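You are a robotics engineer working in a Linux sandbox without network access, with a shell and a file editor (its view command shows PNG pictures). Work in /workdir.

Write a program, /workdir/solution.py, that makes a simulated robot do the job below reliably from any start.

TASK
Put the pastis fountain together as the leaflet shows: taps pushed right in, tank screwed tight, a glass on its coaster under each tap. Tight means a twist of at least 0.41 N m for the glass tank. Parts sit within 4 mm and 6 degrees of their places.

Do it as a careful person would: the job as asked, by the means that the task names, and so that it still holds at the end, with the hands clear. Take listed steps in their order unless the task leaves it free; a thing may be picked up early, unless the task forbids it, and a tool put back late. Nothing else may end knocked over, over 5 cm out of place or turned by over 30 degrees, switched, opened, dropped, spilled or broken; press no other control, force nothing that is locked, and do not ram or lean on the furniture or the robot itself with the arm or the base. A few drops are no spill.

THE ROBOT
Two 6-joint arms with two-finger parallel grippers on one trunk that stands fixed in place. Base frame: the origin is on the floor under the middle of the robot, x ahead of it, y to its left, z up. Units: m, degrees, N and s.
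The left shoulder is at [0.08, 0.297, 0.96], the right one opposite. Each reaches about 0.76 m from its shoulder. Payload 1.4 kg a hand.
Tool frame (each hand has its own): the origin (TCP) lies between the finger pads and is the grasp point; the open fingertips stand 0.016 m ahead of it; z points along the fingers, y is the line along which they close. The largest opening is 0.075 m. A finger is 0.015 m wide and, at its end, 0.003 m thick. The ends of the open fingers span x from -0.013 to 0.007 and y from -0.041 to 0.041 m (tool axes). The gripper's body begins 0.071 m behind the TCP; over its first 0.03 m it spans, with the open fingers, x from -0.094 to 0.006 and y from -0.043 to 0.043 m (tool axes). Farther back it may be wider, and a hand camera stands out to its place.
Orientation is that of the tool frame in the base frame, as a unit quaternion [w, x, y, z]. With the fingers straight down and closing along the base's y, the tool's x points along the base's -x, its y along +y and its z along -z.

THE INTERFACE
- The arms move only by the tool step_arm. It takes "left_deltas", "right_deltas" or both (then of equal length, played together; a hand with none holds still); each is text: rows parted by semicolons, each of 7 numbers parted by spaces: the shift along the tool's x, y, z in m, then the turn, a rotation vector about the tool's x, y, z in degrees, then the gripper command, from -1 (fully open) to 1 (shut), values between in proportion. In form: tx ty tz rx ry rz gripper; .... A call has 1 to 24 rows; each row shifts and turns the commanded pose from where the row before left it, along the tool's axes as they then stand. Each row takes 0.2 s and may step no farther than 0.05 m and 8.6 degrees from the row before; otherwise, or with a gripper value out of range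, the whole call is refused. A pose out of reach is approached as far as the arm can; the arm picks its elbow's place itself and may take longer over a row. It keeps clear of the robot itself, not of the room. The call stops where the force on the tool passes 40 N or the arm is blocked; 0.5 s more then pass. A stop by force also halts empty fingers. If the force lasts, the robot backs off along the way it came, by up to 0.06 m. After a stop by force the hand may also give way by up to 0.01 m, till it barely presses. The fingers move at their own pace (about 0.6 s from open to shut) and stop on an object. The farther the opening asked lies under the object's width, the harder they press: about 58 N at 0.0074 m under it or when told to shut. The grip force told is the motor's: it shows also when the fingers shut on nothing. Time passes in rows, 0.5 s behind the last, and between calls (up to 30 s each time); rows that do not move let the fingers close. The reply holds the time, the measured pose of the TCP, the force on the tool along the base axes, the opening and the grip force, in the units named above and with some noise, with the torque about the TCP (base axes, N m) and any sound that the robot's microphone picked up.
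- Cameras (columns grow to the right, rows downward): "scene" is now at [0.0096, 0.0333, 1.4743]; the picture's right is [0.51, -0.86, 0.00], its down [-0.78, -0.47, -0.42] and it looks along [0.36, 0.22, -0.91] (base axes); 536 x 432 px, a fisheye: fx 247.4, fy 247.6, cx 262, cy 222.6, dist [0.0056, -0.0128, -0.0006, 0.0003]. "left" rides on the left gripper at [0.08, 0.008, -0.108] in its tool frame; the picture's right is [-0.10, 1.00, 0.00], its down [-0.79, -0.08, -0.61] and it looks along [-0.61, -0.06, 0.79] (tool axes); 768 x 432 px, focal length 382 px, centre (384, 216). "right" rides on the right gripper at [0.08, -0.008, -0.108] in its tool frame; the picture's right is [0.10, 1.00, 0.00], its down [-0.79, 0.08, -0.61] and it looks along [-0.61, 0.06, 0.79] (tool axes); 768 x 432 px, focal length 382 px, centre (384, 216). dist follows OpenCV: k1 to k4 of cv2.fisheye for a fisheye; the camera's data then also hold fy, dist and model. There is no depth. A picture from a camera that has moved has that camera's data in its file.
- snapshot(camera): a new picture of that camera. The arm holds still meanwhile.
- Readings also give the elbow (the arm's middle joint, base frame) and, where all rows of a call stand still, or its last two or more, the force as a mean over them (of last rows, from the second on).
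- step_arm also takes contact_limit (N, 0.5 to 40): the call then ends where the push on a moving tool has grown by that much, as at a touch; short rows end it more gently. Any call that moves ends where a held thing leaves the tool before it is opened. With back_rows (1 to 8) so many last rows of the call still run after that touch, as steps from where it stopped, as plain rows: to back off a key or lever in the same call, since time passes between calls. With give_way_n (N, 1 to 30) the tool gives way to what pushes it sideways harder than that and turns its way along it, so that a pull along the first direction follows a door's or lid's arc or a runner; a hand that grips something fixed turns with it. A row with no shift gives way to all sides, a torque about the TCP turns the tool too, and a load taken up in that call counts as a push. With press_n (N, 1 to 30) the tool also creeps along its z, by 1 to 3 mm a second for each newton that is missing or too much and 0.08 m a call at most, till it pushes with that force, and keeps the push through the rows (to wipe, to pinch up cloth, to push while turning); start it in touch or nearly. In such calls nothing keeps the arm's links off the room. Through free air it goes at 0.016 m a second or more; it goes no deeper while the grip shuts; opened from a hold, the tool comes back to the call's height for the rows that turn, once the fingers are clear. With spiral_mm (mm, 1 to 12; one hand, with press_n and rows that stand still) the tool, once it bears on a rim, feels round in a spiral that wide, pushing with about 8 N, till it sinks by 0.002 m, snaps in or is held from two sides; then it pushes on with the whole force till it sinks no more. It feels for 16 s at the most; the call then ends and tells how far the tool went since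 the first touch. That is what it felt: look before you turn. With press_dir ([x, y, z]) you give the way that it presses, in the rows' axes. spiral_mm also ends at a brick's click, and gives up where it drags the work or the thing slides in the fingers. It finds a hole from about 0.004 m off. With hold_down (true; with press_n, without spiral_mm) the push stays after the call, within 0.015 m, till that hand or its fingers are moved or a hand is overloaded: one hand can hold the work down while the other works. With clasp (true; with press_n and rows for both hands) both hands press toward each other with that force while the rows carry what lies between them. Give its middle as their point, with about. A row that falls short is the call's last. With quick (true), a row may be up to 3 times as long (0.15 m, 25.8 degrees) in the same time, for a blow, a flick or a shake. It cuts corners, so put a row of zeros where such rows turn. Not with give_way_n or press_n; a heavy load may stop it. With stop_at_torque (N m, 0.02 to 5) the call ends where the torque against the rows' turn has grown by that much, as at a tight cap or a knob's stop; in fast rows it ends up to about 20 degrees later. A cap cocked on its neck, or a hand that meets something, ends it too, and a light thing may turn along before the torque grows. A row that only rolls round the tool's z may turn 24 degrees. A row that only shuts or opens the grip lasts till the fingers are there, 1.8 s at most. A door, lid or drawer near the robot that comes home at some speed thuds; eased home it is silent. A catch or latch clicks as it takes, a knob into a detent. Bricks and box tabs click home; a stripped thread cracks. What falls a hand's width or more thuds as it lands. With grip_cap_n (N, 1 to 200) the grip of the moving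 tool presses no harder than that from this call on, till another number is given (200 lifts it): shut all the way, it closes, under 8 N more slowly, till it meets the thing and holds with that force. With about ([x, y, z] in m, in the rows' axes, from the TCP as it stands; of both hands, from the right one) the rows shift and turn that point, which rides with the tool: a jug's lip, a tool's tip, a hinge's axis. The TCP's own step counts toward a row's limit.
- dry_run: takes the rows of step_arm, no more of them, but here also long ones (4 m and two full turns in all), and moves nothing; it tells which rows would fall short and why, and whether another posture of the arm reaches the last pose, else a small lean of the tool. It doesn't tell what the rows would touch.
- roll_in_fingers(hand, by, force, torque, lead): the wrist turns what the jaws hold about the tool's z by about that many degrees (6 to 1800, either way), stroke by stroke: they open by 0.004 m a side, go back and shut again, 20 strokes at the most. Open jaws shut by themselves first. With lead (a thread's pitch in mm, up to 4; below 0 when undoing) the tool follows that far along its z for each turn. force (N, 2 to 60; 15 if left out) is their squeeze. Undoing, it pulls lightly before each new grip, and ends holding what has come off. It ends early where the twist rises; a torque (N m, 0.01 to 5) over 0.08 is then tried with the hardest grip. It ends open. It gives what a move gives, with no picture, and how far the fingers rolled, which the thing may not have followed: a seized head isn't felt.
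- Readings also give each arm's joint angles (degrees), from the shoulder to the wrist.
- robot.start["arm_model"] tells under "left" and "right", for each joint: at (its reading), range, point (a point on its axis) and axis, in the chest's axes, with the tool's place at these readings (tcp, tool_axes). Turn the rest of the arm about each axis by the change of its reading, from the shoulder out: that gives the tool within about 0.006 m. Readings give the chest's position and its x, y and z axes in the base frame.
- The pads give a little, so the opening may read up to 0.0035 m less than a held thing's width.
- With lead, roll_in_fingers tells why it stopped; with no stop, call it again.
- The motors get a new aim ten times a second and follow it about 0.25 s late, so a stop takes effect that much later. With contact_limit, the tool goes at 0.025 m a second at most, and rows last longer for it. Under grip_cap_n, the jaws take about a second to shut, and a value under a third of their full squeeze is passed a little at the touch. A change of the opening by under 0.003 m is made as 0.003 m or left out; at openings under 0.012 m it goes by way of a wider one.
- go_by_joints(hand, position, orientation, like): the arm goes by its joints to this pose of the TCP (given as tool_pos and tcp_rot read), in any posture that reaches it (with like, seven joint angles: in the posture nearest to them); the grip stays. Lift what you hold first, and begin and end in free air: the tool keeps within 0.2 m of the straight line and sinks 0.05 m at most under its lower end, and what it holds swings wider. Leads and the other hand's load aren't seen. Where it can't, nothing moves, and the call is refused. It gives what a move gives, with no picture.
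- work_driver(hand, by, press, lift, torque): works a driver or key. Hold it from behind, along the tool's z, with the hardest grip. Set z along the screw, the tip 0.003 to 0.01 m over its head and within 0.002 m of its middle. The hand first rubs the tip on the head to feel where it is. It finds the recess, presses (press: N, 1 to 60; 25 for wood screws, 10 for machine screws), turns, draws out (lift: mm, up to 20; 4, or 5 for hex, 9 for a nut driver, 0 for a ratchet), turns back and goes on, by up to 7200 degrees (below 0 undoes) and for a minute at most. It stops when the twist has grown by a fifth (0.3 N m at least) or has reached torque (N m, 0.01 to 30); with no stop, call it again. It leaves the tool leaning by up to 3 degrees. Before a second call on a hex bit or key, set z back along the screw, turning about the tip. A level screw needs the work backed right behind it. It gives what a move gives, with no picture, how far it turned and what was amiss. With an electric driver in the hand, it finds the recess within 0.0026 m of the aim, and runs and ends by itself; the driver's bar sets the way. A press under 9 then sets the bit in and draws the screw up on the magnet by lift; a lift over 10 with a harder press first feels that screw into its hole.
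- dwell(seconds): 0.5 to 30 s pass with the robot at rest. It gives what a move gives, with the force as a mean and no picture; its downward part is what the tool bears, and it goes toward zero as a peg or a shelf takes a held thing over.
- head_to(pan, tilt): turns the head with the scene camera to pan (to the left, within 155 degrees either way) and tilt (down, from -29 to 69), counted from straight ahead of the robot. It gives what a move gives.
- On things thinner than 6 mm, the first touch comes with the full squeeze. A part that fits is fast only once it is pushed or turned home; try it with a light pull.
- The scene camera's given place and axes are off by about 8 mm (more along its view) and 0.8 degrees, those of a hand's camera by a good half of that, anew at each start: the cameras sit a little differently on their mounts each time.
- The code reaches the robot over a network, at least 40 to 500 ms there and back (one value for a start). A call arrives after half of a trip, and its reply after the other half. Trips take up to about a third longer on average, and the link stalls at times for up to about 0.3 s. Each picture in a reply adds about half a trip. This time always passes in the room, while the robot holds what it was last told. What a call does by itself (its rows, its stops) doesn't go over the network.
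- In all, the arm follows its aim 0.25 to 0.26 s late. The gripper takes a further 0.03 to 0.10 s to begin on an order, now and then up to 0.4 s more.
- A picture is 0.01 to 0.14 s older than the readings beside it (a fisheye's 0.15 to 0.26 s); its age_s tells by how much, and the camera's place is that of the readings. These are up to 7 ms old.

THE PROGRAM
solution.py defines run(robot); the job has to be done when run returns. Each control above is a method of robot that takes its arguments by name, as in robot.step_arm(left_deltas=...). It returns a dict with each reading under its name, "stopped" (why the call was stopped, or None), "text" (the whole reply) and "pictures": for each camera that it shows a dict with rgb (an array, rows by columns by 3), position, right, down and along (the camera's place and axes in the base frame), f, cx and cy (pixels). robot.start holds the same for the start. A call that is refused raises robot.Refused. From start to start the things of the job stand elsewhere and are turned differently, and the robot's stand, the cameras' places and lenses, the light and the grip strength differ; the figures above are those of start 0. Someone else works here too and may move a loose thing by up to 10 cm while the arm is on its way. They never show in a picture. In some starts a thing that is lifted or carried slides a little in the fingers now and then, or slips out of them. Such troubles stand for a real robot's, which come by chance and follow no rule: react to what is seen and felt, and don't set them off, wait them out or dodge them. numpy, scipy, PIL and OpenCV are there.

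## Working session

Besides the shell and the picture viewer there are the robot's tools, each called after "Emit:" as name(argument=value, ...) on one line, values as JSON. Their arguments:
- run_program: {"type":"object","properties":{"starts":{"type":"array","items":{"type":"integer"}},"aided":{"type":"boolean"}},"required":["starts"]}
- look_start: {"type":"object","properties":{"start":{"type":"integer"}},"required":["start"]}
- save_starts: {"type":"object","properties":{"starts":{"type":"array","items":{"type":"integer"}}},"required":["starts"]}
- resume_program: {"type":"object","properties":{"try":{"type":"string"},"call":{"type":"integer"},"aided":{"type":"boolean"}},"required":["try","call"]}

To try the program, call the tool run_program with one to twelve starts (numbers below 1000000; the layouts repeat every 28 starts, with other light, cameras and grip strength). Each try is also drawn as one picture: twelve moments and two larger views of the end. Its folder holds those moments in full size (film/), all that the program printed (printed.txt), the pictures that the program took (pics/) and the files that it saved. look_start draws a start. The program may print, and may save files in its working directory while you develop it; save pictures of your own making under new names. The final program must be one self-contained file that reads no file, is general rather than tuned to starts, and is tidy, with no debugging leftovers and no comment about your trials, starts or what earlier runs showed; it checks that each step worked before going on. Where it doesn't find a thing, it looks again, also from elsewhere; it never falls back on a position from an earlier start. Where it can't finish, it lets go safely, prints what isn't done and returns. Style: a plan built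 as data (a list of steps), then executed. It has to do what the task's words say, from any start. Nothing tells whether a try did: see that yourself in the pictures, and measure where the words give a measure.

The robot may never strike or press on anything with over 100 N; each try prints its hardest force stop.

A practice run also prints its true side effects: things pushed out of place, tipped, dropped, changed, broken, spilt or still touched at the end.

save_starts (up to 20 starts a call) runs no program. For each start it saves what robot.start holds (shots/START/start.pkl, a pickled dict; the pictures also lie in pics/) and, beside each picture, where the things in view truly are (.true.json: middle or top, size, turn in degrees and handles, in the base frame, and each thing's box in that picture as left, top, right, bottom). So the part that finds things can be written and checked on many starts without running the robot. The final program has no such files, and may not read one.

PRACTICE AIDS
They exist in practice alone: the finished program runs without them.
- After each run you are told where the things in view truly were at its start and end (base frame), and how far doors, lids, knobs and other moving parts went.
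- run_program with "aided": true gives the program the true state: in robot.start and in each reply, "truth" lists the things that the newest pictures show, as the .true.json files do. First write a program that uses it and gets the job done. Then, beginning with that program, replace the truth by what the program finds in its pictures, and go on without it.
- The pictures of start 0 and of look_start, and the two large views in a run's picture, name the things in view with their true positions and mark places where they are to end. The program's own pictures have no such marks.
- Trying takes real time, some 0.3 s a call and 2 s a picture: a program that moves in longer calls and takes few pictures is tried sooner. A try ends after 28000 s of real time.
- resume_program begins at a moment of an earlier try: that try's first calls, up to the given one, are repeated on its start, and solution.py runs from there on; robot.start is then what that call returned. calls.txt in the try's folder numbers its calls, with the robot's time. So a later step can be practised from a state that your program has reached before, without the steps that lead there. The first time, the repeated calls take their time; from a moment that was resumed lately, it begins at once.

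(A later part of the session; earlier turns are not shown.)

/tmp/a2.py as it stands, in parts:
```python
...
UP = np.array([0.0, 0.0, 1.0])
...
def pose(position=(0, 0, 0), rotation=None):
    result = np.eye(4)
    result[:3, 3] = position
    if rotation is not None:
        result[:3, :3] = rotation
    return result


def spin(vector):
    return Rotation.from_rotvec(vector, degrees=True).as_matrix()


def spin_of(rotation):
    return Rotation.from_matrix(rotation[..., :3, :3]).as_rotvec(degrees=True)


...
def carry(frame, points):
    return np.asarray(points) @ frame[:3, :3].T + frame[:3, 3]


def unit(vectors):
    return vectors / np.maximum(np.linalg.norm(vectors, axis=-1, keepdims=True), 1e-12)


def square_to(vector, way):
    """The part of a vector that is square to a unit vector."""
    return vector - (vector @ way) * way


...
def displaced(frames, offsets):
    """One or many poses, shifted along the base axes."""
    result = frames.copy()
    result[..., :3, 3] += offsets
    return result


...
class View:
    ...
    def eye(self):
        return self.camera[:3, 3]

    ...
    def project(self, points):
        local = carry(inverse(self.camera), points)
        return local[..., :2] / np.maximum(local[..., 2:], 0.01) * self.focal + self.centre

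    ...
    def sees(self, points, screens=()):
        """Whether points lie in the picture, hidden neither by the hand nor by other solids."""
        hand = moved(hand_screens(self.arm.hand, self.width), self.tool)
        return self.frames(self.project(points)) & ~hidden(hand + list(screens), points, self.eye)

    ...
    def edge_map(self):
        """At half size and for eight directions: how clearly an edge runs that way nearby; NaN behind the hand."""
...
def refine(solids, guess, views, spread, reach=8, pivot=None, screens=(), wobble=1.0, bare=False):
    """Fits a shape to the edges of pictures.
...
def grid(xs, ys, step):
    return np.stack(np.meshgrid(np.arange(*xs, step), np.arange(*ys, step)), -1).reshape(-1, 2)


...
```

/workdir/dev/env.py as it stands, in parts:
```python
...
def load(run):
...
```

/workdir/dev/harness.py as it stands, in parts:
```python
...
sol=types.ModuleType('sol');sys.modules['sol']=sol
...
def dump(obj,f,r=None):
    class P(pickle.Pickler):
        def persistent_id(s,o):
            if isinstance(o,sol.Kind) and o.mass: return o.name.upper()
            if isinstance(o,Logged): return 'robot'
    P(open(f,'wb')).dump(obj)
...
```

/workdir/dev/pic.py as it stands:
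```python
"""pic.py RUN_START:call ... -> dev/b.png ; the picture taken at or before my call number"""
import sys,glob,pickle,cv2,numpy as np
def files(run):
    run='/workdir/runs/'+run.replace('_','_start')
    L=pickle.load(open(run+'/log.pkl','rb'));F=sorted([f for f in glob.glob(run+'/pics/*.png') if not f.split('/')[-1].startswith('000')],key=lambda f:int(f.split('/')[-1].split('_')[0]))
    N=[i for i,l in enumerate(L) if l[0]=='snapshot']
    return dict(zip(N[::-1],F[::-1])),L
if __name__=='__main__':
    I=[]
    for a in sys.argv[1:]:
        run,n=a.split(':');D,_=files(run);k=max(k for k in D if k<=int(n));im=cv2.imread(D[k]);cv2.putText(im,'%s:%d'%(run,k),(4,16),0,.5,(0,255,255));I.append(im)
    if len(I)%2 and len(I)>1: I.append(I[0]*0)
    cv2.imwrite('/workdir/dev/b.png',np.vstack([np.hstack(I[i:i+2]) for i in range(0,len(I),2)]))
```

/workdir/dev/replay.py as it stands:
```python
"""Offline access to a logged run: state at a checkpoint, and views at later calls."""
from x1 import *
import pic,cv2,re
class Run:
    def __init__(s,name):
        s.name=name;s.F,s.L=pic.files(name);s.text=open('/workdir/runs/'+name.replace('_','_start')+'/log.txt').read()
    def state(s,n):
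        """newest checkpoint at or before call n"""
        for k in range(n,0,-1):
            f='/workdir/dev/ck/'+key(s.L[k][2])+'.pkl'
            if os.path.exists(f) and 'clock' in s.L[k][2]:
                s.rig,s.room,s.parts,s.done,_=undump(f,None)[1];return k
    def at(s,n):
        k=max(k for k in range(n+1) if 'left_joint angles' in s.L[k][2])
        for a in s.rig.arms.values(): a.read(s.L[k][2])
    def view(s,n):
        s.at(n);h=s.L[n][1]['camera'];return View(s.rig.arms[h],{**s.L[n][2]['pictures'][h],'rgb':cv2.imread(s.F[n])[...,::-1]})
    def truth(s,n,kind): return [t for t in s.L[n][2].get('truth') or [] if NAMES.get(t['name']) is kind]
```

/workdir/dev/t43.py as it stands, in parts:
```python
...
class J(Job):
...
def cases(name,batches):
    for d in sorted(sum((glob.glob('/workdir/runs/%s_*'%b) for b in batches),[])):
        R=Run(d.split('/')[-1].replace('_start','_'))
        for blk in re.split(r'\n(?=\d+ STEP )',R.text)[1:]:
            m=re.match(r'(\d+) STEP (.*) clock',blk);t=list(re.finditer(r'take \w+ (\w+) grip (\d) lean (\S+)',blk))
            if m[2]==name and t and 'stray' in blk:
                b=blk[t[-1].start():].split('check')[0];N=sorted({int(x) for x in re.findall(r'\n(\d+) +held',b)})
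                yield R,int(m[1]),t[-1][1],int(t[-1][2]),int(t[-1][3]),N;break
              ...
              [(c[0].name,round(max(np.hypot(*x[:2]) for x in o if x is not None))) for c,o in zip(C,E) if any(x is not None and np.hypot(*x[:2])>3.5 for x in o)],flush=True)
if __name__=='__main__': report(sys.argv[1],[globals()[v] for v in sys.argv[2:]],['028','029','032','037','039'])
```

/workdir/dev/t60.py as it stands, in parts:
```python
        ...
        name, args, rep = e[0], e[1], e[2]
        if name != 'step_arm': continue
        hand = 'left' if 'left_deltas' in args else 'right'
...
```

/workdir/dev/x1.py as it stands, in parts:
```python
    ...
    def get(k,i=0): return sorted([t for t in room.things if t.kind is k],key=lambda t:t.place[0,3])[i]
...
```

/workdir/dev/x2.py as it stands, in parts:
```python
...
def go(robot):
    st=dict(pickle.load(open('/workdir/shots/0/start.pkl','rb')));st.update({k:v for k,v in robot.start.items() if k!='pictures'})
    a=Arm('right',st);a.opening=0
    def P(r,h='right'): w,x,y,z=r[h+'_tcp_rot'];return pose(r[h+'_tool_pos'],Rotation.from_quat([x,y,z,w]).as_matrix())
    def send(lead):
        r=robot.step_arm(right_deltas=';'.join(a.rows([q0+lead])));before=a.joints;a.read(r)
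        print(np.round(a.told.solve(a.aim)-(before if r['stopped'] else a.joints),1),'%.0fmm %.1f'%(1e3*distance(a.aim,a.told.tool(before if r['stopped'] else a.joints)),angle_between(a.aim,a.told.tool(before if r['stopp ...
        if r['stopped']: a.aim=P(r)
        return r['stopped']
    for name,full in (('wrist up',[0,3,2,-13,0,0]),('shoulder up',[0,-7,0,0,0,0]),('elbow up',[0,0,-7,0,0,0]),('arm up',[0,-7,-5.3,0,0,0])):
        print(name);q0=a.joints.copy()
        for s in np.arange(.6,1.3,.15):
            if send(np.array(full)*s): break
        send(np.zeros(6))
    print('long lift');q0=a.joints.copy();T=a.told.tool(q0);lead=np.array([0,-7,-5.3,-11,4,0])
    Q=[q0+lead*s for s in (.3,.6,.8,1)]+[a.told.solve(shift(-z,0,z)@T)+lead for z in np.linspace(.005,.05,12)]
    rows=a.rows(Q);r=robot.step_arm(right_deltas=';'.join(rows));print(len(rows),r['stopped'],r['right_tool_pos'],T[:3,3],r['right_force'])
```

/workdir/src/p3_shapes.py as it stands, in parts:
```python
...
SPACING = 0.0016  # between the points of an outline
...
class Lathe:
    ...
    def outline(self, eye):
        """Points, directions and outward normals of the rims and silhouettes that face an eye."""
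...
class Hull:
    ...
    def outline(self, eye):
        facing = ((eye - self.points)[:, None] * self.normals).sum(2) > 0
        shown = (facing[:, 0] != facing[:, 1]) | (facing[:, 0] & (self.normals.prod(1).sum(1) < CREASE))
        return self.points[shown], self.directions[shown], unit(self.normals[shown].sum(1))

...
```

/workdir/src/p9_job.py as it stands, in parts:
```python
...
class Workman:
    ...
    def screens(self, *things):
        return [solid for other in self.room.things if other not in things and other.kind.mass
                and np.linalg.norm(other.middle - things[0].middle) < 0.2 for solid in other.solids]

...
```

```bash
cd /workdir && cat src/p6a_search.py; grep -n "clarity" src/p4_parts.py src/p3_shapes.py src/p7_room.py | head -30
```

```text
# ---------------------------------------------------------------- searching pictures for the parts

BOARD_HEIGHT = 0.742  # roughly; the pictures tell it better
BOARD_HALF, BOARD_THICKNESS = np.array([0.165, 0.44]), 0.012


@functools.lru_cache(4000)
def template(kind, on_stand, direction, count):
    """Some points, with their directions, of a kind's outline as it is seen from a direction."""
    eye = kind.middle + 0.3 * unit(np.array(direction) + 0.01)
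    points, directions = outline(kind.solids + kind.stand * on_stand, eye)
    some = np.linspace(0, len(points) - 1, count).astype(int)
    return np.insert(points[some], 3, 1, axis=1).T.astype(np.float32), directions[some].T.astype(np.float32)


def edge_cells(kind, on_stand, places, view, count):
    """For each of many places, the cells of a view's edge map that some points of a kind's outline fall in."""
    bearings = np.round(4.5 * unit(np.einsum("nji,nj->ni", places[:, :3, :3], view.eye - kind.middles(places))))
    groups = bearings @ [1, 16, 256]
    lens = np.c_[np.eye(3, 2) * view.focal / 2, np.r_[view.centre / 2 + 0.5, 1]] @ inverse(view.camera)[:3]
    rows, columns, ways = view.edge_map.shape
    cells = np.zeros((len(places), count), np.int32)
    for first in np.unique(groups, return_index=True)[1]:
        group = groups == groups[first]
        points, directions = template(kind, on_stand, tuple(bearings[first]), count)
        matrices = (lens @ places[group]).astype(np.float32).transpose(1, 0, 2)
        (x, y, depth), (dx, dy, dz) = matrices @ points, matrices[..., :3] @ directions
        x, y = x / np.maximum(depth, 0.01), y / np.maximum(depth, 0.01)
        way = (np.arctan2(dy - y * dz, dx - x * dz) * np.float32(ways / np.pi) + ways + 0.5).astype(int) % ways
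        cells[group] = (y.clip(0, rows - 1).astype(int) * columns + x.clip(0, columns - 1).astype(int)) * ways + way
    return cells


def likeness(kind, on_stand, places, views, count):
    """A quick score, for each of many places, of how well a kind's outline falls on edges in the views."""
    total, weight, middles = np.zeros(len(places)), np.zeros(len(places)), kind.middles(places)
    for view in views:
        near = np.linalg.norm(middles - view.eye, axis=1) < 0.47 + kind.radius
        inside = view.frames(view.project(middles), -kind.radius * 1000)
        own = near & inside & ((middles - view.eye) @ view.camera[:3, 2] > 0.05)
        values = view.edge_map.take(edge_cells(kind, on_stand, places[own], view, count)).astype(np.float32)
        total[own] += np.nansum(values, 1) / count
        weight[own] += np.isfinite(values).sum(1) / count
    return total / (weight + 0.5)


def grid(xs, ys, step):
    return np.stack(np.meshgrid(np.arange(*xs, step), np.arange(*ys, step)), -1).reshape(-1, 2)


def resting_places(kind, board, spots, stances):
    """Places with a kind's middle over spots of the board's plane: flat on board or table, or aslant on the edge."""
    beyond = np.sign(spots) * np.maximum(abs(spots) - BOARD_HALF + 0.025, 0)
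    slants = [(np.eye(3), np.ones(len(spots), bool))]
    for heading, tilt in itertools.product(np.radians(range(0, 360, 45)), (15, 22, 29) if kind.radius < 0.08 else ()):
        outward = np.array([np.cos(heading), np.sin(heading), 0])
        on_edge = (unit(beyond) @ outward[:2] > 0.9) & (abs(beyond).max(1) < 0.05)
        slants.append((spin(tilt * np.cross(UP, outward)), on_edge))
    found = []
    for stance, (slant, own) in itertools.product(stances, slants):
        rotation = slant @ stance[:3, :3]
        points = (kind.points - kind.middle) @ rotation.T
        points = points[points[:, 2] < points[:, 2].min() + BOARD_THICKNESS + 0.002]
        over = (abs(spots[own, None] + points[:, :2]) < BOARD_HALF).all(2)
        on_board = np.where(over, -points[:, 2], -1).max(1)
        on_table = -points[:, 2].min() - BOARD_THICKNESS
        if slant[2, 2] == 1:
            stable = (abs(spots[own]) < BOARD_HALF + 0.003).all(1) | (on_board < on_table)
        else:
            stable = abs(on_board - on_table) < 0.003
        places = np.tile(pose(rotation=rotation), (stable.sum(), 1, 1))
        places[:, :3, 3] = np.c_[spots[own], np.maximum(on_board, on_table)][stable] - rotation @ kind.middle
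        found.append(places)
    return board @ np.vstack(found)


def nearest_views(views, point, count=6):
    seeing = [view for view in views if view.frames(view.project(point), -10)]
    return sorted(seeing, key=lambda view: np.linalg.norm(view.eye - point) + 0.15 * ~view.sees(point[None])[0])[:count]


def best_fits(kind, on_stand, places, views, count):
    """Exact fits at the most promising of many places."""
    places = places[np.argsort(-likeness(kind, on_stand, places, views, 20))[:3000]]
    scores = likeness(kind, on_stand, places, views, 40 + int(600 * kind.radius))
    middles, fits = kind.middles(places), []
    while len(fits) < count and scores.max(initial=0) > 0.08:
        best = np.argmax(scores)
        slant = 5 if 8 < tilt_of(places[best]) < 172 else 1.2
        fits.append(refine(kind.solids + kind.stand * on_stand, places[best], nearest_views(views, middles[best]),
                           [0.004, 0.004, 0.003, slant, slant, 8], 10, pose(middles[best]), wobble=0.6))
        scores[np.linalg.norm(middles - middles[best], axis=1) < 0.012] = 0
    return fits


class Thing:
    """A part and what is known of its place. While it is held, hold is its pose in the tool's frame, in a grip."""

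    def __init__(self, kind, place, on_stand=False):
        self.kind, self.place, self.on_stand = kind, place, on_stand
        self.hold, self.grip, self.clarity = None, None, kind.clarity
        self.origin = place  # where it was last taken from

    @property
    def shape(self):
        return self.kind.solids + self.kind.stand * self.on_stand

    @property
    def solids(self):
        return moved(self.shape, self.place)

    @property
    def middle(self):
        return carry(self.place, self.kind.middle)

    def outline(self, eye):
        return carry(self.place, outline(self.shape, carry(inverse(self.place), eye))[0])

    def depth_of(self, other):
        """How deep another thing reaches into this one."""
        points = carry(inverse(self.place) @ other.place, np.vstack([other.kind.points, other.kind.middle]))
        return -gap(self.kind.solids, points).min()

    def overlaps(self, other, depth):
        same = other.kind is self.kind and np.linalg.norm(other.middle - self.middle) < 0.015
        return same or max(self.depth_of(other), other.depth_of(self)) > depth


def pick_out(wanted, fits, known=(), least=0.56):
    """Things for a list of kinds, from the clearest of the fits (kind, on_stand, fit) that do not overlap.

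    least is the share of its kind's clarity that a fit must have.
    """
    found = []
    for kind, on_stand, fit in sorted(fits, key=lambda own: -own[2].sureness / own[0].clarity):
        thing = Thing(kind, fit.place, on_stand)
        missing = wanted.count(kind) > sum(other.kind is kind for other in found)
        clashes = (thing.overlaps(other, 0.002 if other in found else 0.008) for other in [*found, *known])
        if missing and fit.sureness > least * kind.clarity and not any(clashes):
            found.append(thing)
    return found


def loose_fits(kind, count, grounds, views, known=()):
    """Fits of a kind with its middle over a spot of one of the grounds (plane, spots).

    It is sought standing, then fallen over, until so many of it show clearly.
    """
    fits = []
    for stances in [kind.standing, *kind.lying]:
        if len(pick_out([kind] * count, fits, known, 0.8)) < count:
            places = np.vstack([resting_places(kind, plane, spots, stances) for plane, spots in grounds])
            fits += [(kind, False, fit) for fit in best_fits(kind, False, places, views, 5)]
    return fits


def askew_places(kind, floor, middles, views):
    """The likeliest places of a kind, turned any way and not far over a floor, from close points for its middle."""
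    centre, stances = middles.mean(0), kind.stances()
    places = pose(centre) @ stances @ pose(-kind.middle)
    heights = (stances[:, 2, :3] @ (kind.points - kind.middle).T).min(1)[:, None] + middles[:, 2] - floor
    scores = np.where((-0.016 < heights) & (heights < 0.034), 0, -np.inf).astype(np.float32)
    for view in nearest_views(views, centre, 4):
        strengths, (_, columns, ways) = np.nan_to_num(view.edge_map.astype(np.float32)), view.edge_map.shape
        moves = np.round((view.project(middles) - view.project(centre)) / 2).astype(int) @ [ways, columns * ways]
        for cells in edge_cells(kind, False, places, view, 24).T:
            scores += strengths.take(cells[:, None] + moves, mode="clip")
    best = np.argsort(-scores, None)[:min(3000, np.isfinite(scores).sum())]
    return displaced(places[best // len(middles)], middles[best % len(middles)] - centre)


def askew_fits(kind, board, spots, views, known):
    """Fits of a kind that leans or lies on one of the known things, with its middle about over one of the spots."""
    solids, fits = [solid for thing in known for solid in thing.solids], []
    heights = np.arange(-0.005, kind.radius + 0.025, 0.005)
    middles = np.vstack([np.insert(spots, 2, height, axis=1) for height in heights])
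    gaps = gap(solids, carry(board, middles))
    middles = middles[(-0.004 < gaps) & (gaps < kind.radius)]
    patches = np.floor(middles[:, :2] / 0.06) @ [1, 100]
    for patch in np.unique(patches):
        places = askew_places(kind, board[2, 3], carry(board, middles[patches == patch]), views)
        fits += [(kind, False, fit) for fit in best_fits(kind, False, places, views, 2)]
    return fits


def board_under(things):
    """The board's pose, from the parts on its holders and those that stand flat on it."""
    held = sorted((thing for thing in things if thing.on_stand), key=lambda own: (own.kind is TAP, own.place[0, 3]))
    seen, own = np.array([thing.place[:3, 3] for thing in held]), np.array([place[:3, 3] for _, place in STANDS])
    rough = shift(*(seen - own).mean(0))
    flat = [thing.place[:3, 3] for thing in things if not thing.on_stand and tilt_of(thing.place) < 4
            and abs(thing.place[2, 3] - rough[2, 3]) < 0.006]

    def misses(values):
        board = rough @ nudge(values)
        heights = carry(inverse(board), np.reshape(flat, (-1, 3)))[:, 2]
        return np.r_[(carry(board, own) - seen).ravel(), heights, 0.001 * values[3:5]]

    result = optimize.least_squares(misses, np.zeros(6), x_scale=[0.001] * 3 + [0.2] * 3, gtol=1e-12)
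    if abs(result.fun).max() > 0.008:
        raise Trouble("the board's holders do not show")
    return rough @ nudge(result.x)


def find_parts(wanted, views):
    """The board's pose and the things for a list of kinds."""
    fits = []
    for kind, stand in dict(STANDS).items():
        places = np.array([shift(x, y, BOARD_HEIGHT) @ stand for x, y in grid((0.3, 0.7), (-0.2, 0.4), 0.005)])
        fits += [(kind, True, fit) for fit in best_fits(kind, True, places, views, 4)]
    things = pick_out(wanted, fits)
    if len(things) == len(STANDS):
        board = board_under(things)
        inner, outer = grid((-0.13, 0.13), (-0.2, 0.2), 0.006), grid((-0.23, 0.19), (-0.51, 0.51), 0.005)
        for kind in dict.fromkeys(kind for kind in wanted if not kind.stand):
            fits += loose_fits(kind, wanted.count(kind), [(board, inner if kind is FOOT else outer)], views)
        things = pick_out(wanted, fits)
    missing = [kind.name for kind in set(wanted) if wanted.count(kind) > sum(thing.kind is kind for thing in things)]
    if missing:
        raise Trouble("not found: " + ", ".join(missing))
    return board_under(things), things
src/p4_parts.py:58:    clarity is the share of its outline that pictures usually show, period the turn about z after which it looks
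src/p4_parts.py:63:    def __init__(self, name, solids, mass=0.0, clarity=1.0, period=0, stand=(), tilts=()):
src/p4_parts.py:64:        self.name, self.solids, self.mass, self.clarity = name, solids, mass, clarity
src/p4_parts.py:94:], mass=1.15, clarity=0.6, period=180)
src/p4_parts.py:97:], mass=0.03, clarity=0.75)
src/p4_parts.py:101:], mass=0.1, clarity=0.36, tilts=[84.5])
src/p4_parts.py:106:], mass=0.28, clarity=0.52, period=180, tilts=[86.5])
src/p4_parts.py:114:], mass=0.04, clarity=0.48, period=360, tilts=[76, -76], stand=[
src/p4_parts.py:119:], mass=0.005, clarity=0.68, stand=[Lathe([(0, -10), (14, -10), (14, 0), (8, 0), (8, 6), (0, 6)])])
src/p4_parts.py:125:], mass=0.3, clarity=0.57, tilts=[52, 112, 84])
src/p4_parts.py:129:], mass=0.05, clarity=0.62, tilts=[81.5])
src/p4_parts.py:133:], mass=0.04, clarity=0.62)
```

```bash
cd /workdir/dev && cat x1.py | head -40; cat > t61.py <<'EOF'
from t43 import *
R=Run('042_244');R.state(304);j=J(R)
step=[s for s in j.plan if s.name=='second tap'][0];B=j.parts[step.base]
print(B.middle, B.clarity)
v=R.view(340) if R.L[340][0]=='snapshot' else R.view(341)
P0=displaced(B.place,np.array([0.518,0.139,0.882])-B.middle)
bearing=np.degrees(np.arctan2(*(B.middle-v.eye)[1::-1]))
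for widen in (1,2.5,3.5):
    B.place=P0
    t=time.time()
    f=refine(B.solids,np.eye(4),[v],sol.DOUBT*widen,16*widen,pose(B.middle,spin(bearing*UP)),j.screens(B))
    print(widen,'%.2f %.2f'%(f.support,f.sureness),(carry(f.place,B.middle)-B.middle).round(4),spin_of(f.place).round(1),time.time()-t)
EOF
python3 t61.py
```

```text
from harness import *
globals().update({k:v for k,v in sol.__dict__.items() if not k.startswith('__')})
NAMES={'fountain foot':FOOT,'blue coaster':COASTER,'pastis glass':GLASS,'tap block':BLOCK,'little tap':TAP,'rubber seal':SEAL,'ice sieve':SIEVE,'fountain lid':LID,'glass tank':TANK,'yellow parts board':BOARD}
WANTED=[FOOT,COASTER,COASTER,GLASS,GLASS,BLOCK,TAP,TAP,SEAL,TANK,SIEVE,LID]
def from_truth(t):
    k=NAMES[t['name']]
    if k is BOARD: return shift(*t['centre'][:2],.742)@turn_z(t['yaw']+90)
    return shift(*t['centre'])@turn_z(t['yaw'])@shift(*-k.middle)
def setup(r):
    st=restore(r)
    if st: return st
    rig=Rig(r);views=[];T={}
    rig.line(rig.arms['right'],mirrored('right',*PARKED),.03)
    for h,a in rig.arms.items():
        for s in SURVEY:
            rig.line(a,mirrored(h,*s),.03);views.append(rig.picture(a));views[-1].index=r.n
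            for t in [t for t in r.truth or [] if t['name'] in NAMES]: T[(t['name'],tuple(t['centre']))]=t
        rig.line(a,mirrored(h,*PARKED),.03)
    places=calibrate(views,{h:fit_mount([v for v in views if v.arm.hand==h]) for h in HANDS})
    dump((views,list(T.values()),places),'survey.pkl')
    room=Room(rig.arms)
    for t in T.values():
        k=NAMES[t['name']];th=Thing(k,from_truth(t),bool(k.stand));U=sorted([v for v in views if v.sees(np.array([t['centre']]))[0]],key=lambda v:np.linalg.norm(v.eye-t['centre']))[:8]
        f=refine(th.shape,th.place,U if k is not BOARD else views[::2],[.004]*3+[1+t['tilt']/2]*2+[1],14 if t['tilt'] else 10,wobble=.5);print(k.name,len(U),'%.2f'%f.support,(f.place-th.place)[:3,3]*1000,'tilt %.1f'%tilt_of(f.place));th.place=f.place
        if k is BOARD: room.board=th
        else: room.things.append(th)
    checkpoint(r,(rig,room),'survey');return rig,room
def helpers(rig,room):
    def go(a,M,skip=()):
        s=rig.follow(a,room.way(a,a.chain.solve(M),skip))
        if s: print('STOP',s)
    def err(a,M): return np.r_[(a.tool-M)[:3,3]*1000,spin_of(a.tool@inverse(M))]
    def show(a,tag,M=None): print(rig.robot.n,tag,'p',a.tool[:3,3]*1000 if M is None else err(a,M),'lag',a.lag,'F',a.force,'T',a.torque,'w %.1f %.0fN'%(a.width*1000,a.squeeze),rig.reply.get('stopped') or '',rig.reply.get('sound') or '')
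    def get(k,i=0): return sorted([t for t in room.things if t.kind is k],key=lambda t:t.place[0,3])[i]
    def tru(k):
        for t in rig.robot.truth or []:
            if NAMES.get(t['name']) is k: print('   truth',k.name,t['centre'],t['yaw'],t['tilt'])
    return go,err,show,get,tru
def wrapped(f):
    def run(robot):
[0.51 0.13 0.88] 0.52
1 0.40 0.21 [ 0.  0. -0.] [-0.1 -0.9 -1. ] 0.06819939613342285
2.5 0.72 0.72 [-0.   -0.01 -0.  ] [-0.1  0.2 -1.4] 0.1065218448638916
3.5 0.71 0.71 [-0.   -0.01 -0.  ] [-0.1  0.2 -1.8] 0.11816525459289551
```

```bash
cd /workdir/dev && cat > t62.py <<'EOF'
"""capture range of refit on the check views"""
from t43 import *
import sys
def fits_for(j,things,views,axes):
    first, level = things[0], np.eye(4)
    lean = spin(np.degrees(np.cross(first.place[:3, 2], j.room.board[:3, 2])))
    level = pose(first.middle, lean) @ pose(-first.middle)
    return [refine([solid for thing in things for solid in thing.solids], level, views, sol.DOUBT * widen, 16 * widen, pose(first.middle, axes), j.screens(*things)) for widen in (1, 2.5)]
out=[];rng=np.random.default_rng(int(sys.argv[1]))
for d in sorted(sum((glob.glob('/workdir/runs/%s_*'%b) for b in sys.argv[2:]),[])):
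    R=Run(d.split('/')[-1].replace('_start','_'))
    for name,n in re.findall(r'CHECKPOINT (.*) call (\d+)',R.text):
        n=int(n)
        if name in('survey','foot'): continue
        k=max(k for k in R.F if k<=n)
        if R.state(n) is None or name not in R.done: continue
        j=J(R);step=[s for s in j.plan if s.name==name][0];v=R.view(k)
        marks=[j.parts[o] for o in step.marks];los=unit(marks[0].middle-v.eye);m0=marks[0].middle
        P={t:t.place for t in j.parts.values()}
        bearing=np.degrees(np.arctan2(*(marks[0].middle-v.eye)[1::-1]))
        for mag in (0,3,6,9,13):
            off=unit(square_to(rng.normal(size=3)*[1,1,.5],los))*mag/1000+los*rng.normal()*.003
            for t in P: t.place=displaced(P[t],off)
            F=fits_for(j,marks,[v],spin(bearing*UP))
            out.append((R.name,name,mag,marks[0].clarity,[(f.support,f.sureness,np.linalg.norm(square_to(carry(f.place,marks[0].middle)-m0,los))*1000) for f in F]))
pickle.dump(out,open('/tmp/t62_%s.pkl'%sys.argv[1],'wb'))
EOF
(time python3 t62.py 1 042 039 > /tmp/o1.txt 2>&1 &  python3 t62.py 2 040 037 > /tmp/o2.txt 2>&1; wait); tail -3 /tmp/o1.txt /tmp/o2.txt
```

```text
real	4m3.269s
user	3m56.790s
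sys	0m2.605s
tail: option used in invalid context -- 3
```

```bash
cd /workdir/dev && sleep 20; cat /tmp/o1.txt /tmp/o2.txt; ls -la /tmp/t62_*; cat > t63.py <<'EOF'
import pickle,glob,collections,numpy as np
D=sum((pickle.load(open(f,'rb')) for f in glob.glob('/tmp/t62_*.pkl')),[])
def A(c,n,w):
    fair=.7*c
    return w if n[0]<fair and w[0]>max(n[0]+.08,fair) else n
def B(c,n,w):
    fair=.7*c
    return w if n[1]<fair and w[0]>max(n[0]+.08,fair) else n
def C(c,n,w):
    return w if w[0]>max(n[0]+.08,.7*c) else n
def E(c,n,w):
    return w if w[1]>max(n[1]+.08,.7*c) else n
def F(c,n,w):
    return w if w[1]>max(n[1]+.08,.6*c) else n
def G(c,n,w):
    return w if w[1]>max(n[1]+.05,.5*c) else n
for V in (A,B,C,E,F,G):
  for rej in (0,):
    s=V.__name__+' '
    for mag in (0,3,6,9,13):
        k=collections.Counter()
        for run,name,m,c,(n,w) in D:
            if m!=mag: continue
            f=V(c,n,w)
            k['miss' if f[0]<.48*c else 'ok' if f[2]<2.5 else 'false']+=1
        s+=' | %d: ok %d miss %d false %d'%(mag,k['ok'],k['miss'],k['false'])
    print(s)
for run,name,m,c,(n,w) in D:
    if m<=3 and (E(c,n,w)[2]>2.5 or A(c,n,w)[2]>2.5): print(run,name,m,c,np.round(n,2),np.round(w,2))
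EOF
python3 t63.py
```

```text
-rw-r--r-- 1 agent agent 156934 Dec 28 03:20 /tmp/t62_1.pkl
-rw-r--r-- 1 agent agent 145866 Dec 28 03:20 /tmp/t62_2.pkl
A  | 0: ok 411 miss 0 false 0 | 3: ok 408 miss 3 false 0 | 6: ok 404 miss 4 false 3 | 9: ok 352 miss 31 false 28 | 13: ok 267 miss 122 false 22
B  | 0: ok 411 miss 0 false 0 | 3: ok 408 miss 3 false 0 | 6: ok 406 miss 4 false 1 | 9: ok 366 miss 31 false 14 | 13: ok 274 miss 122 false 15
C  | 0: ok 411 miss 0 false 0 | 3: ok 408 miss 3 false 0 | 6: ok 405 miss 4 false 2 | 9: ok 369 miss 31 false 11 | 13: ok 275 miss 122 false 14
E  | 0: ok 411 miss 0 false 0 | 3: ok 408 miss 3 false 0 | 6: ok 405 miss 4 false 2 | 9: ok 366 miss 33 false 12 | 13: ok 274 miss 124 false 13
F  | 0: ok 411 miss 0 false 0 | 3: ok 408 miss 2 false 1 | 6: ok 405 miss 4 false 2 | 9: ok 380 miss 22 false 9 | 13: ok 295 miss 102 false 14
G  | 0: ok 411 miss 0 false 0 | 3: ok 407 miss 2 false 2 | 6: ok 405 miss 4 false 2 | 9: ok 386 miss 18 false 7 | 13: ok 314 miss 77 false 20
```

```bash
cd /workdir/dev && grep -n "def outline" -A22 ../src/p3_shapes.py | tail -40; grep -n "def grid" -B1 -A3 ../src/*.py; cat > t64.py <<'EOF'
"""capture range of refit on the check views, with a coarse search"""
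from t43 import *
import sys
def likely_shifts(solids, middle, view, screens, count=3):
    points, directions = outline(solids, view.eye)
    seen = view.sees(points, screens)
    pixels = view.project(points[seen])
    dx, dy = (view.project(points[seen] + SPACING * directions[seen]) - pixels).T
    rows, columns, ways = view.edge_map.shape
    across = unit(np.cross(middle - view.eye, view.camera[:3, 1]))
    shifts = grid((-0.018, 0.019), (-0.018, 0.019), 0.001) @ [across, unit(np.cross(middle - view.eye, across))]
    moved_pixels = pixels + (view.project(middle + shifts) - view.project(middle))[:, None]
    x, y = np.round(moved_pixels / 2).astype(int).clip(0, [columns - 1, rows - 1]).T
    way = np.round(np.arctan2(dy, dx) * ways / np.pi).astype(int) % ways
    scores = np.minimum(np.hypot(dx, dy), 3) @ np.nan_to_num(view.edge_map[y, x, way[:, None]].astype(np.float32))
    found = []
    for _ in range(count):
        found.append(shifts[np.argmax(scores)])
        scores[np.linalg.norm(shifts - found[-1], axis=1) < 0.004] = -np.inf
    return found
def fits_for(j,things,views,axes):
    first, level = things[0], np.eye(4)
    lean = spin(np.degrees(np.cross(first.place[:3, 2], j.room.board[:3, 2])))
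    level = pose(first.middle, lean) @ pose(-first.middle)
    S=[solid for thing in things for solid in thing.solids];sc=j.screens(*things)
    F=[refine(S, level, views, sol.DOUBT * widen, 16 * widen, pose(first.middle, axes), sc) for widen in (1, 2.5)]
    return F+[refine(S, pose(o)@level, views, sol.DOUBT, 8, pose(first.middle+o, axes), sc) for o in likely_shifts(S,first.middle,views[-1],sc)]
if __name__=='__main__':
  out=[];rng=np.random.default_rng(int(sys.argv[1]))
  for d in sorted(sum((glob.glob('/workdir/runs/%s_*'%b) for b in sys.argv[2:]),[])):
    R=Run(d.split('/')[-1].replace('_start','_'))
    for name,n in re.findall(r'CHECKPOINT (.*) call (\d+)',R.text):
        n=int(n)
        if name in('survey','foot'): continue
        k=max(k for k in R.F if k<=n)
        if R.state(n) is None or name not in R.done: continue
        j=J(R);step=[s for s in j.plan if s.name==name][0];v=R.view(k)
        marks=[j.parts[o] for o in step.marks];los=unit(marks[0].middle-v.eye);m0=marks[0].middle
        P={t:t.place for t in j.parts.values()}
        bearing=np.degrees(np.arctan2(*(marks[0].middle-v.eye)[1::-1]))
        for mag in (0,3,6,9,13):
            off=unit(square_to(rng.normal(size=3)*[1,1,.5],los))*mag/1000+los*rng.normal()*.003
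            for t in P: t.place=displaced(P[t],off)
            F=fits_for(j,marks,[v],spin(bearing*UP))
            out.append((R.name,name,mag,marks[0].clarity,[(f.support,f.sureness,np.linalg.norm(square_to(carry(f.place,marks[0].middle)-m0,los))*1000) for f in F]))
  pickle.dump(out,open('/tmp/t64_%s.pkl'%sys.argv[1],'wb'))
EOF
export OMP_NUM_THREADS=1 OPENBLAS_NUM_THREADS=1; (python3 t64.py 1 042 039 > /tmp/o1.txt 2>&1 &  python3 t64.py 2 040 037 > /tmp/o2.txt 2>&1; wait); cat /tmp/o1.txt /tmp/o2.txt
```

```text
95-    def hides(self, points, eye):
96-        near, far = (place @ self.walls[:, :3].T + self.walls[:, 3] for place in (points, eye))
97-        share = near / np.where(near == far, 1e-12, near - far)
98-        return np.where(near >= far, share, 0).max(1, initial=0) < np.where(near < far, share, 1).min(1, initial=1)
99-
100-    def gap(self, points):
101-        return (points @ self.walls[:, :3].T + self.walls[:, 3]).max(-1)
102-
103-
104-def rod(radius, low, high, frame=np.eye(4)):
105-    return Lathe([(0, low), (radius, low), (radius, high), (0, high)], frame)
106-
107-
108-def box(xs, ys, zs, frame=np.eye(4)):
109-    return Hull(list(itertools.product(xs, ys, zs)), frame)
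110-
111-
112:def outline(solids, eye):
113-    """Points and directions of the edges of solids that an eye sees."""
114-    found = []
115-    for solid in solids:
116-        points, directions, normals = solid.outline(carry(inverse(solid.frame), eye))
117-        found.append((carry(solid.frame, points), directions @ solid.frame[:3, :3].T, normals @ solid.frame[:3, :3].T))
118-    points, directions, normals = (np.vstack(column) for column in zip(*found))
119-    shown = ~hidden(solids, points + 0.0003 * normals, eye)
120-    return points[shown], directions[shown]
121-
122-
123-def hidden(solids, points, eye):
124-    result = np.zeros(len(points), bool)
125-    for solid in solids:
126-        if not solid.clear:
127-            back = inverse(solid.frame)
128-            result |= solid.hides(carry(back, points), carry(back, eye))
129-    return result
130-
131-
132-def gap(solids, points):
133-    return np.min([solid.gap(carry(inverse(solid.frame), points)) for solid in solids], 0)
134-
../src/p6a_search.py-48-
../src/p6a_search.py:49:def grid(xs, ys, step):
../src/p6a_search.py-50-    return np.stack(np.meshgrid(np.arange(*xs, step), np.arange(*ys, step)), -1).reshape(-1, 2)
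../src/p6a_search.py-51-
../src/p6a_search.py-52-
```

```bash
cd /workdir/dev && cat > t65.py <<'EOF'
import pickle,glob,collections,numpy as np,sys
D=sum((pickle.load(open(f,'rb')) for f in glob.glob('/tmp/%s_*.pkl'%(sys.argv[1] if len(sys.argv)>1 else 't64'))),[])
def A(c,F):
    n,w=F[:2];fair=.7*c
    return w if n[0]<fair and w[0]>max(n[0]+.08,fair) else n
def mk(name,cands,key,margin,floor,trig=9):
    def V(c,F):
        n=F[0]
        if n[1]>trig*c: return n
        w=max([F[i] for i in cands],key=lambda f:f[key])
        return w if w[key]>max(n[key]+margin,floor*c) else n
    V.__name__=name;return V
VS=[A,mk('wide sure .6',[1],1,.08,.6),mk('coarse1 sure .6',[2],1,.08,.6),mk('coarse3 sure .6',[2,3,4],1,.08,.6),mk('coarse3 sure .6 t.8',[2,3,4],1,.08,.6,.8),mk('coarse3 sure .5',[2,3,4],1,.08,.5),mk('coarse3 supp .6',[2,3,4],0,.08,.6),mk('coarse3 supp .7',[2,3,4],0,.08,.7),mk('all sure .6',[1,2,3,4],1,.08,.6),mk('all sure .5',[1,2,3,4],1,.08,.5),mk('all supp .6',[1,2,3,4],0,.08,.6)]
for V in VS:
    s='%-20s'%V.__name__
    for mag in sorted({d[2] for d in D}):
        k=collections.Counter()
        for run,name,m,c,F in D:
            if m!=mag: continue
            f=V(c,F)
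            k['miss' if f[0]<.48*c else 'ok' if f[2]<2.5 else 'false']+=1
        s+=' | %d: ok %d miss %3d false %2d'%(mag,k['ok'],k['miss'],k['false'])
    print(s)
for run,name,m,c,F in D:
    f=VS[3](c,F)
    if f[2]>2.5 and f[0]>.48*c: print(run,name,m,c,np.round(F,2).tolist())
EOF
python3 t65.py
```

```text
A                    | 0: ok 411 miss   0 false  0 | 3: ok 408 miss   3 false  0 | 6: ok 404 miss   4 false  3 | 9: ok 352 miss  31 false 28 | 13: ok 267 miss 122 false 22
wide sure .6         | 0: ok 411 miss   0 false  0 | 3: ok 408 miss   2 false  1 | 6: ok 405 miss   4 false  2 | 9: ok 380 miss  22 false  9 | 13: ok 295 miss 102 false 14
coarse1 sure .6      | 0: ok 411 miss   0 false  0 | 3: ok 409 miss   2 false  0 | 6: ok 401 miss   7 false  3 | 9: ok 349 miss  44 false 18 | 13: ok 304 miss 104 false  3
coarse3 sure .6      | 0: ok 411 miss   0 false  0 | 3: ok 409 miss   2 false  0 | 6: ok 406 miss   4 false  1 | 9: ok 387 miss  14 false 10 | 13: ok 345 miss  64 false  2
coarse3 sure .6 t.8  | 0: ok 411 miss   0 false  0 | 3: ok 409 miss   2 false  0 | 6: ok 406 miss   4 false  1 | 9: ok 387 miss  14 false 10 | 13: ok 345 miss  64 false  2
coarse3 sure .5      | 0: ok 411 miss   0 false  0 | 3: ok 409 miss   2 false  0 | 6: ok 408 miss   3 false  0 | 9: ok 395 miss   9 false  7 | 13: ok 372 miss  36 false  3
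coarse3 supp .6      | 0: ok 411 miss   0 false  0 | 3: ok 409 miss   2 false  0 | 6: ok 405 miss   4 false  2 | 9: ok 388 miss  13 false 10 | 13: ok 351 miss  56 false  4
coarse3 supp .7      | 0: ok 411 miss   0 false  0 | 3: ok 408 miss   3 false  0 | 6: ok 404 miss   5 false  2 | 9: ok 379 miss  20 false 12 | 13: ok 324 miss  84 false  3
all sure .6          | 0: ok 411 miss   0 false  0 | 3: ok 408 miss   2 false  1 | 6: ok 406 miss   3 false  2 | 9: ok 394 miss  11 false  6 | 13: ok 353 miss  54 false  4
all sure .5          | 0: ok 411 miss   0 false  0 | 3: ok 408 miss   2 false  1 | 6: ok 407 miss   3 false  1 | 9: ok 399 miss   6 false  6 | 13: ok 377 miss  27 false  7
all supp .6          | 0: ok 411 miss   0 false  0 | 3: ok 408 miss   2 false  1 | 6: ok 406 miss   3 false  2 | 9: ok 394 miss  11 false  6 | 13: ok 358 miss  46 false  7
037_223 first glass 9 0.6 [[0.29, 0.27, 6.87], [0.63, 0.63, 0.01], [0.27, 0.25, 4.44], [0.16, 0.16, 9.88], [0.2, 0.2, 5.42]]
040_244 first coaster 9 0.6 [[0.32, 0.18, 3.31], [0.68, 0.68, 0.04], [0.26, 0.12, 5.03], [0.24, 0.1, 4.29], [0.35, 0.19, 2.59]]
040_254 lid 9 0.57 [[0.3, 0.13, 6.39], [0.31, 0.31, 0.22], [0.26, 0.26, 0.4], [0.3, 0.3, 0.18], [0.29, 0.12, 6.32]]
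040_258 lid 9 0.57 [[0.28, 0.07, 7.15], [0.29, 0.29, 2.05], [0.3, 0.3, 1.35], [0.3, 0.3, 1.3], [0.16, 0.14, 4.31]]
040_258 lid 13 0.57 [[0.29, 0.29, 14.62], [0.0, 0.0, 13.0], [0.31, 0.31, 1.27], [0.19, 0.19, 1.03], [0.29, 0.28, 14.77]]
039_224 sieve 9 0.57 [[0.41, 0.36, 3.76], [0.42, 0.42, 1.49], [0.44, 0.38, 0.53], [0.44, 0.4, 0.53], [0.41, 0.34, 3.1]]
039_258 first coaster 9 0.6 [[0.34, 0.27, 3.6], [0.48, 0.46, 1.51], [0.41, 0.35, 1.41], [0.22, 0.08, 4.28], [0.14, 0.11, 6.78]]
042_283 first coaster 9 0.6 [[0.37, 0.26, 3.91], [0.39, 0.3, 3.52], [0.34, 0.2, 2.51], [0.38, 0.35, 3.3], [0.17, 0.12, 6.87]]
042_283 lid 6 0.57 [[0.34, 0.18, 7.99], [0.23, 0.23, 0.92], [0.25, 0.23, 1.82], [0.3, 0.3, 1.3], [0.33, 0.16, 8.3]]
042_283 lid 13 0.57 [[0.49, 0.38, 13.52], [0.2, 0.14, 6.5], [0.5, 0.37, 13.56], [0.34, 0.34, 1.13], [0.22, 0.17, 1.02]]
042_286 lid 9 0.57 [[0.28, 0.06, 8.91], [0.35, 0.35, 11.59], [0.32, 0.32, 0.09], [0.19, 0.03, 4.56], [0.1, 0.09, 14.18]]
042_289 sieve 9 0.57 [[0.49, 0.48, 3.28], [0.55, 0.55, 0.46], [0.54, 0.54, 0.09], [0.54, 0.54, 0.29], [0.53, 0.53, 0.28]]
042_290 first coaster 9 0.6 [[0.35, 0.16, 3.39], [0.68, 0.68, 0.02], [0.35, 0.17, 3.36], [0.4, 0.25, 2.75], [0.26, 0.26, 3.36]]
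```

```bash
cd /workdir && grep -H "blocked" runs/0[34]*/log.txt | cut -c1-120 | tail -30; cd dev; cat > t66.py <<'EOF'
from replay import *
R=Run('042_244')
for n in range(329,338):
    name,a,r=R.L[n][:3]
    if name=='step_arm': print(n,a.get('right_deltas','')[:400].replace(';','\n      '),'\n   ->',r['right_tool_pos'],r['right_force'],r['right_wrist_torque'],r['stopped'],r['right_joint angles'])
print(R.L[333][2]['text'])
EOF
python3 t66.py
```

```text
runs/032_start166/log.txt:293   !! stopped in row 3 (right hand): the arm was blocked; the commanded pose is now the mea
runs/032_start210/log.txt:73   !! stopped in row 6 (left hand): the arm was blocked; the commanded pose is now the measu
runs/032_start210/log.txt:73 TROUBLE Stopped('the left arm was stopped in row 6 (left hand): the arm was blocked; the co
runs/032_start219/log.txt:293   !! stopped in row 3 (right hand): the arm was blocked; the commanded pose is now the mea
runs/032_start219/log.txt:314   !! stopped in row 3 (right hand): the arm was blocked; the commanded pose is now the mea
runs/042_start244/log.txt:334   !! stopped in row 3 (right hand): the arm was blocked; the commanded pose is now the mea
330 -0.001704 0.000400 0.001153 -0.551172 0.274996 -0.591643 1.000000
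      -0.001266 -0.003440 0.000918 0.186682 -0.115813 -0.370356 1.000000 
   -> [0.4716, 0.0944, 0.9028] [-6.1, -6.8, -2.1] [0.05, -0.02, 0.01] None [42.8, 45.1, 0.0, 64.7, 32.4, 88.1, 5.4]
332 0.000010 0.002676 0.001063 -0.206063 0.640775 0.210005 1.000000
      -0.003805 0.000248 0.003117 -0.032014 -0.086736 -0.037089 1.000000
      -0.002657 0.000170 0.002184 -0.022410 -0.060707 -0.025961 1.000000
      -0.001326 0.000084 0.001093 -0.011205 -0.030351 -0.012980 1.000000 
   -> [0.4776, 0.1006, 0.9032] [-4.8, -4.2, -0.8] [0.03, 0.01, -0.02] None [42.8, 48.6, 0.0, 58.1, 36.5, 88.1, 5.5]
333 -0.000203 0.000357 -0.003793 0.001314 -0.115557 0.062732 1.000000
      -0.001249 -0.000126 0.001196 -0.057970 -0.475478 -0.083346 1.000000 
   -> [0.4777, 0.1009, 0.9035] [-0.8, -0.7, 1.1] [-0.04, -0.01, 0.0] None [42.9, 48.5, 0.0, 58.2, 36.4, 88.1, 5.5]
334 -0.019606 0.000570 -0.001351 -0.064152 -3.982124 -0.029706 1.000000
      -0.019813 0.000586 -0.001196 -0.065411 -3.982633 -0.012813 1.000000
      -0.020011 0.000602 -0.001030 -0.066846 -3.983052 0.003894 1.000000 
   -> [0.477, 0.0996, 0.9029] [-0.5, -0.7, 0.8] [-0.06, 0.03, 0.01] stopped in row 3 (right hand): the arm was blocked; the commanded pose is now the measured one [42.9, 48.6, 0.0, 58.0, 36.9, 88.2, 5.5]
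335 0.000000 0.000000 0.000000 -0.000000 0.000000 -0.000000 1.000000
      -0.000000 -0.000000 0.000000 0.000000 -0.000000 0.000000 1.000000
      0.000000 0.000000 -0.000000 0.000000 0.000000 -0.000000 1.000000 
   -> [0.4771, 0.0997, 0.903] [-0.1, 0.2, 0.6] [-0.08, 0.05, 0.01] None [42.9, 48.6, 0.0, 58.0, 36.9, 88.2, 5.5]
337 0.000000 -0.000000 0.000000 -0.000000 -0.000000 0.000000 -0.221333 
   -> [0.4767, 0.1001, 0.903] [-0.3, -1.0, -0.4] [-0.03, 0.03, 0.03] None [42.9, 48.6, 0.0, 58.0, 36.9, 88.2, 5.5]
clock: 468.8
left_tool_pos: [0.2424, 0.5035, 0.9779]
left_tcp_rot: [0.047, -0.352, 0.935, 0.025]
left_force: [0.1, -1.1, -0.6]
left_wrist_torque: [-0.03, -0.03, -0.01]
left_gripper_width: 0.0749
left_finger_force: 0.0
left_joint angles: [-47.1, 4.1, 0.0, 100.1, 69.6, 90.2, -5.8]
left_elbow: [0.086, 0.3282, 1.2232]
right_tool_pos: [0.4777, 0.1009, 0.9035]
right_tcp_rot: [0.282, -0.309, 0.897, 0.144]
right_force: [-0.8, -0.7, 1.1]
right_wrist_torque: [-0.04, -0.01, 0.0]
right_gripper_width: 0.0251
right_finger_force: 57.6
right_joint angles: [42.9, 48.5, 0.0, 58.2, 36.4, 88.1, 5.5]
right_elbow: [0.2197, -0.152, 1.1349]
right joints allow a turn about the tool's z of: [110.0, -120.0]
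chest position: [-0.0, 0.0001, 0.9601]
chest axes: [[1.0, 0.0, 0.0001], [0.0, 1.0, 0.0], [-0.0001, 0.0, 1.0]]
head pan, tilt: [30.9, 61.1]
```

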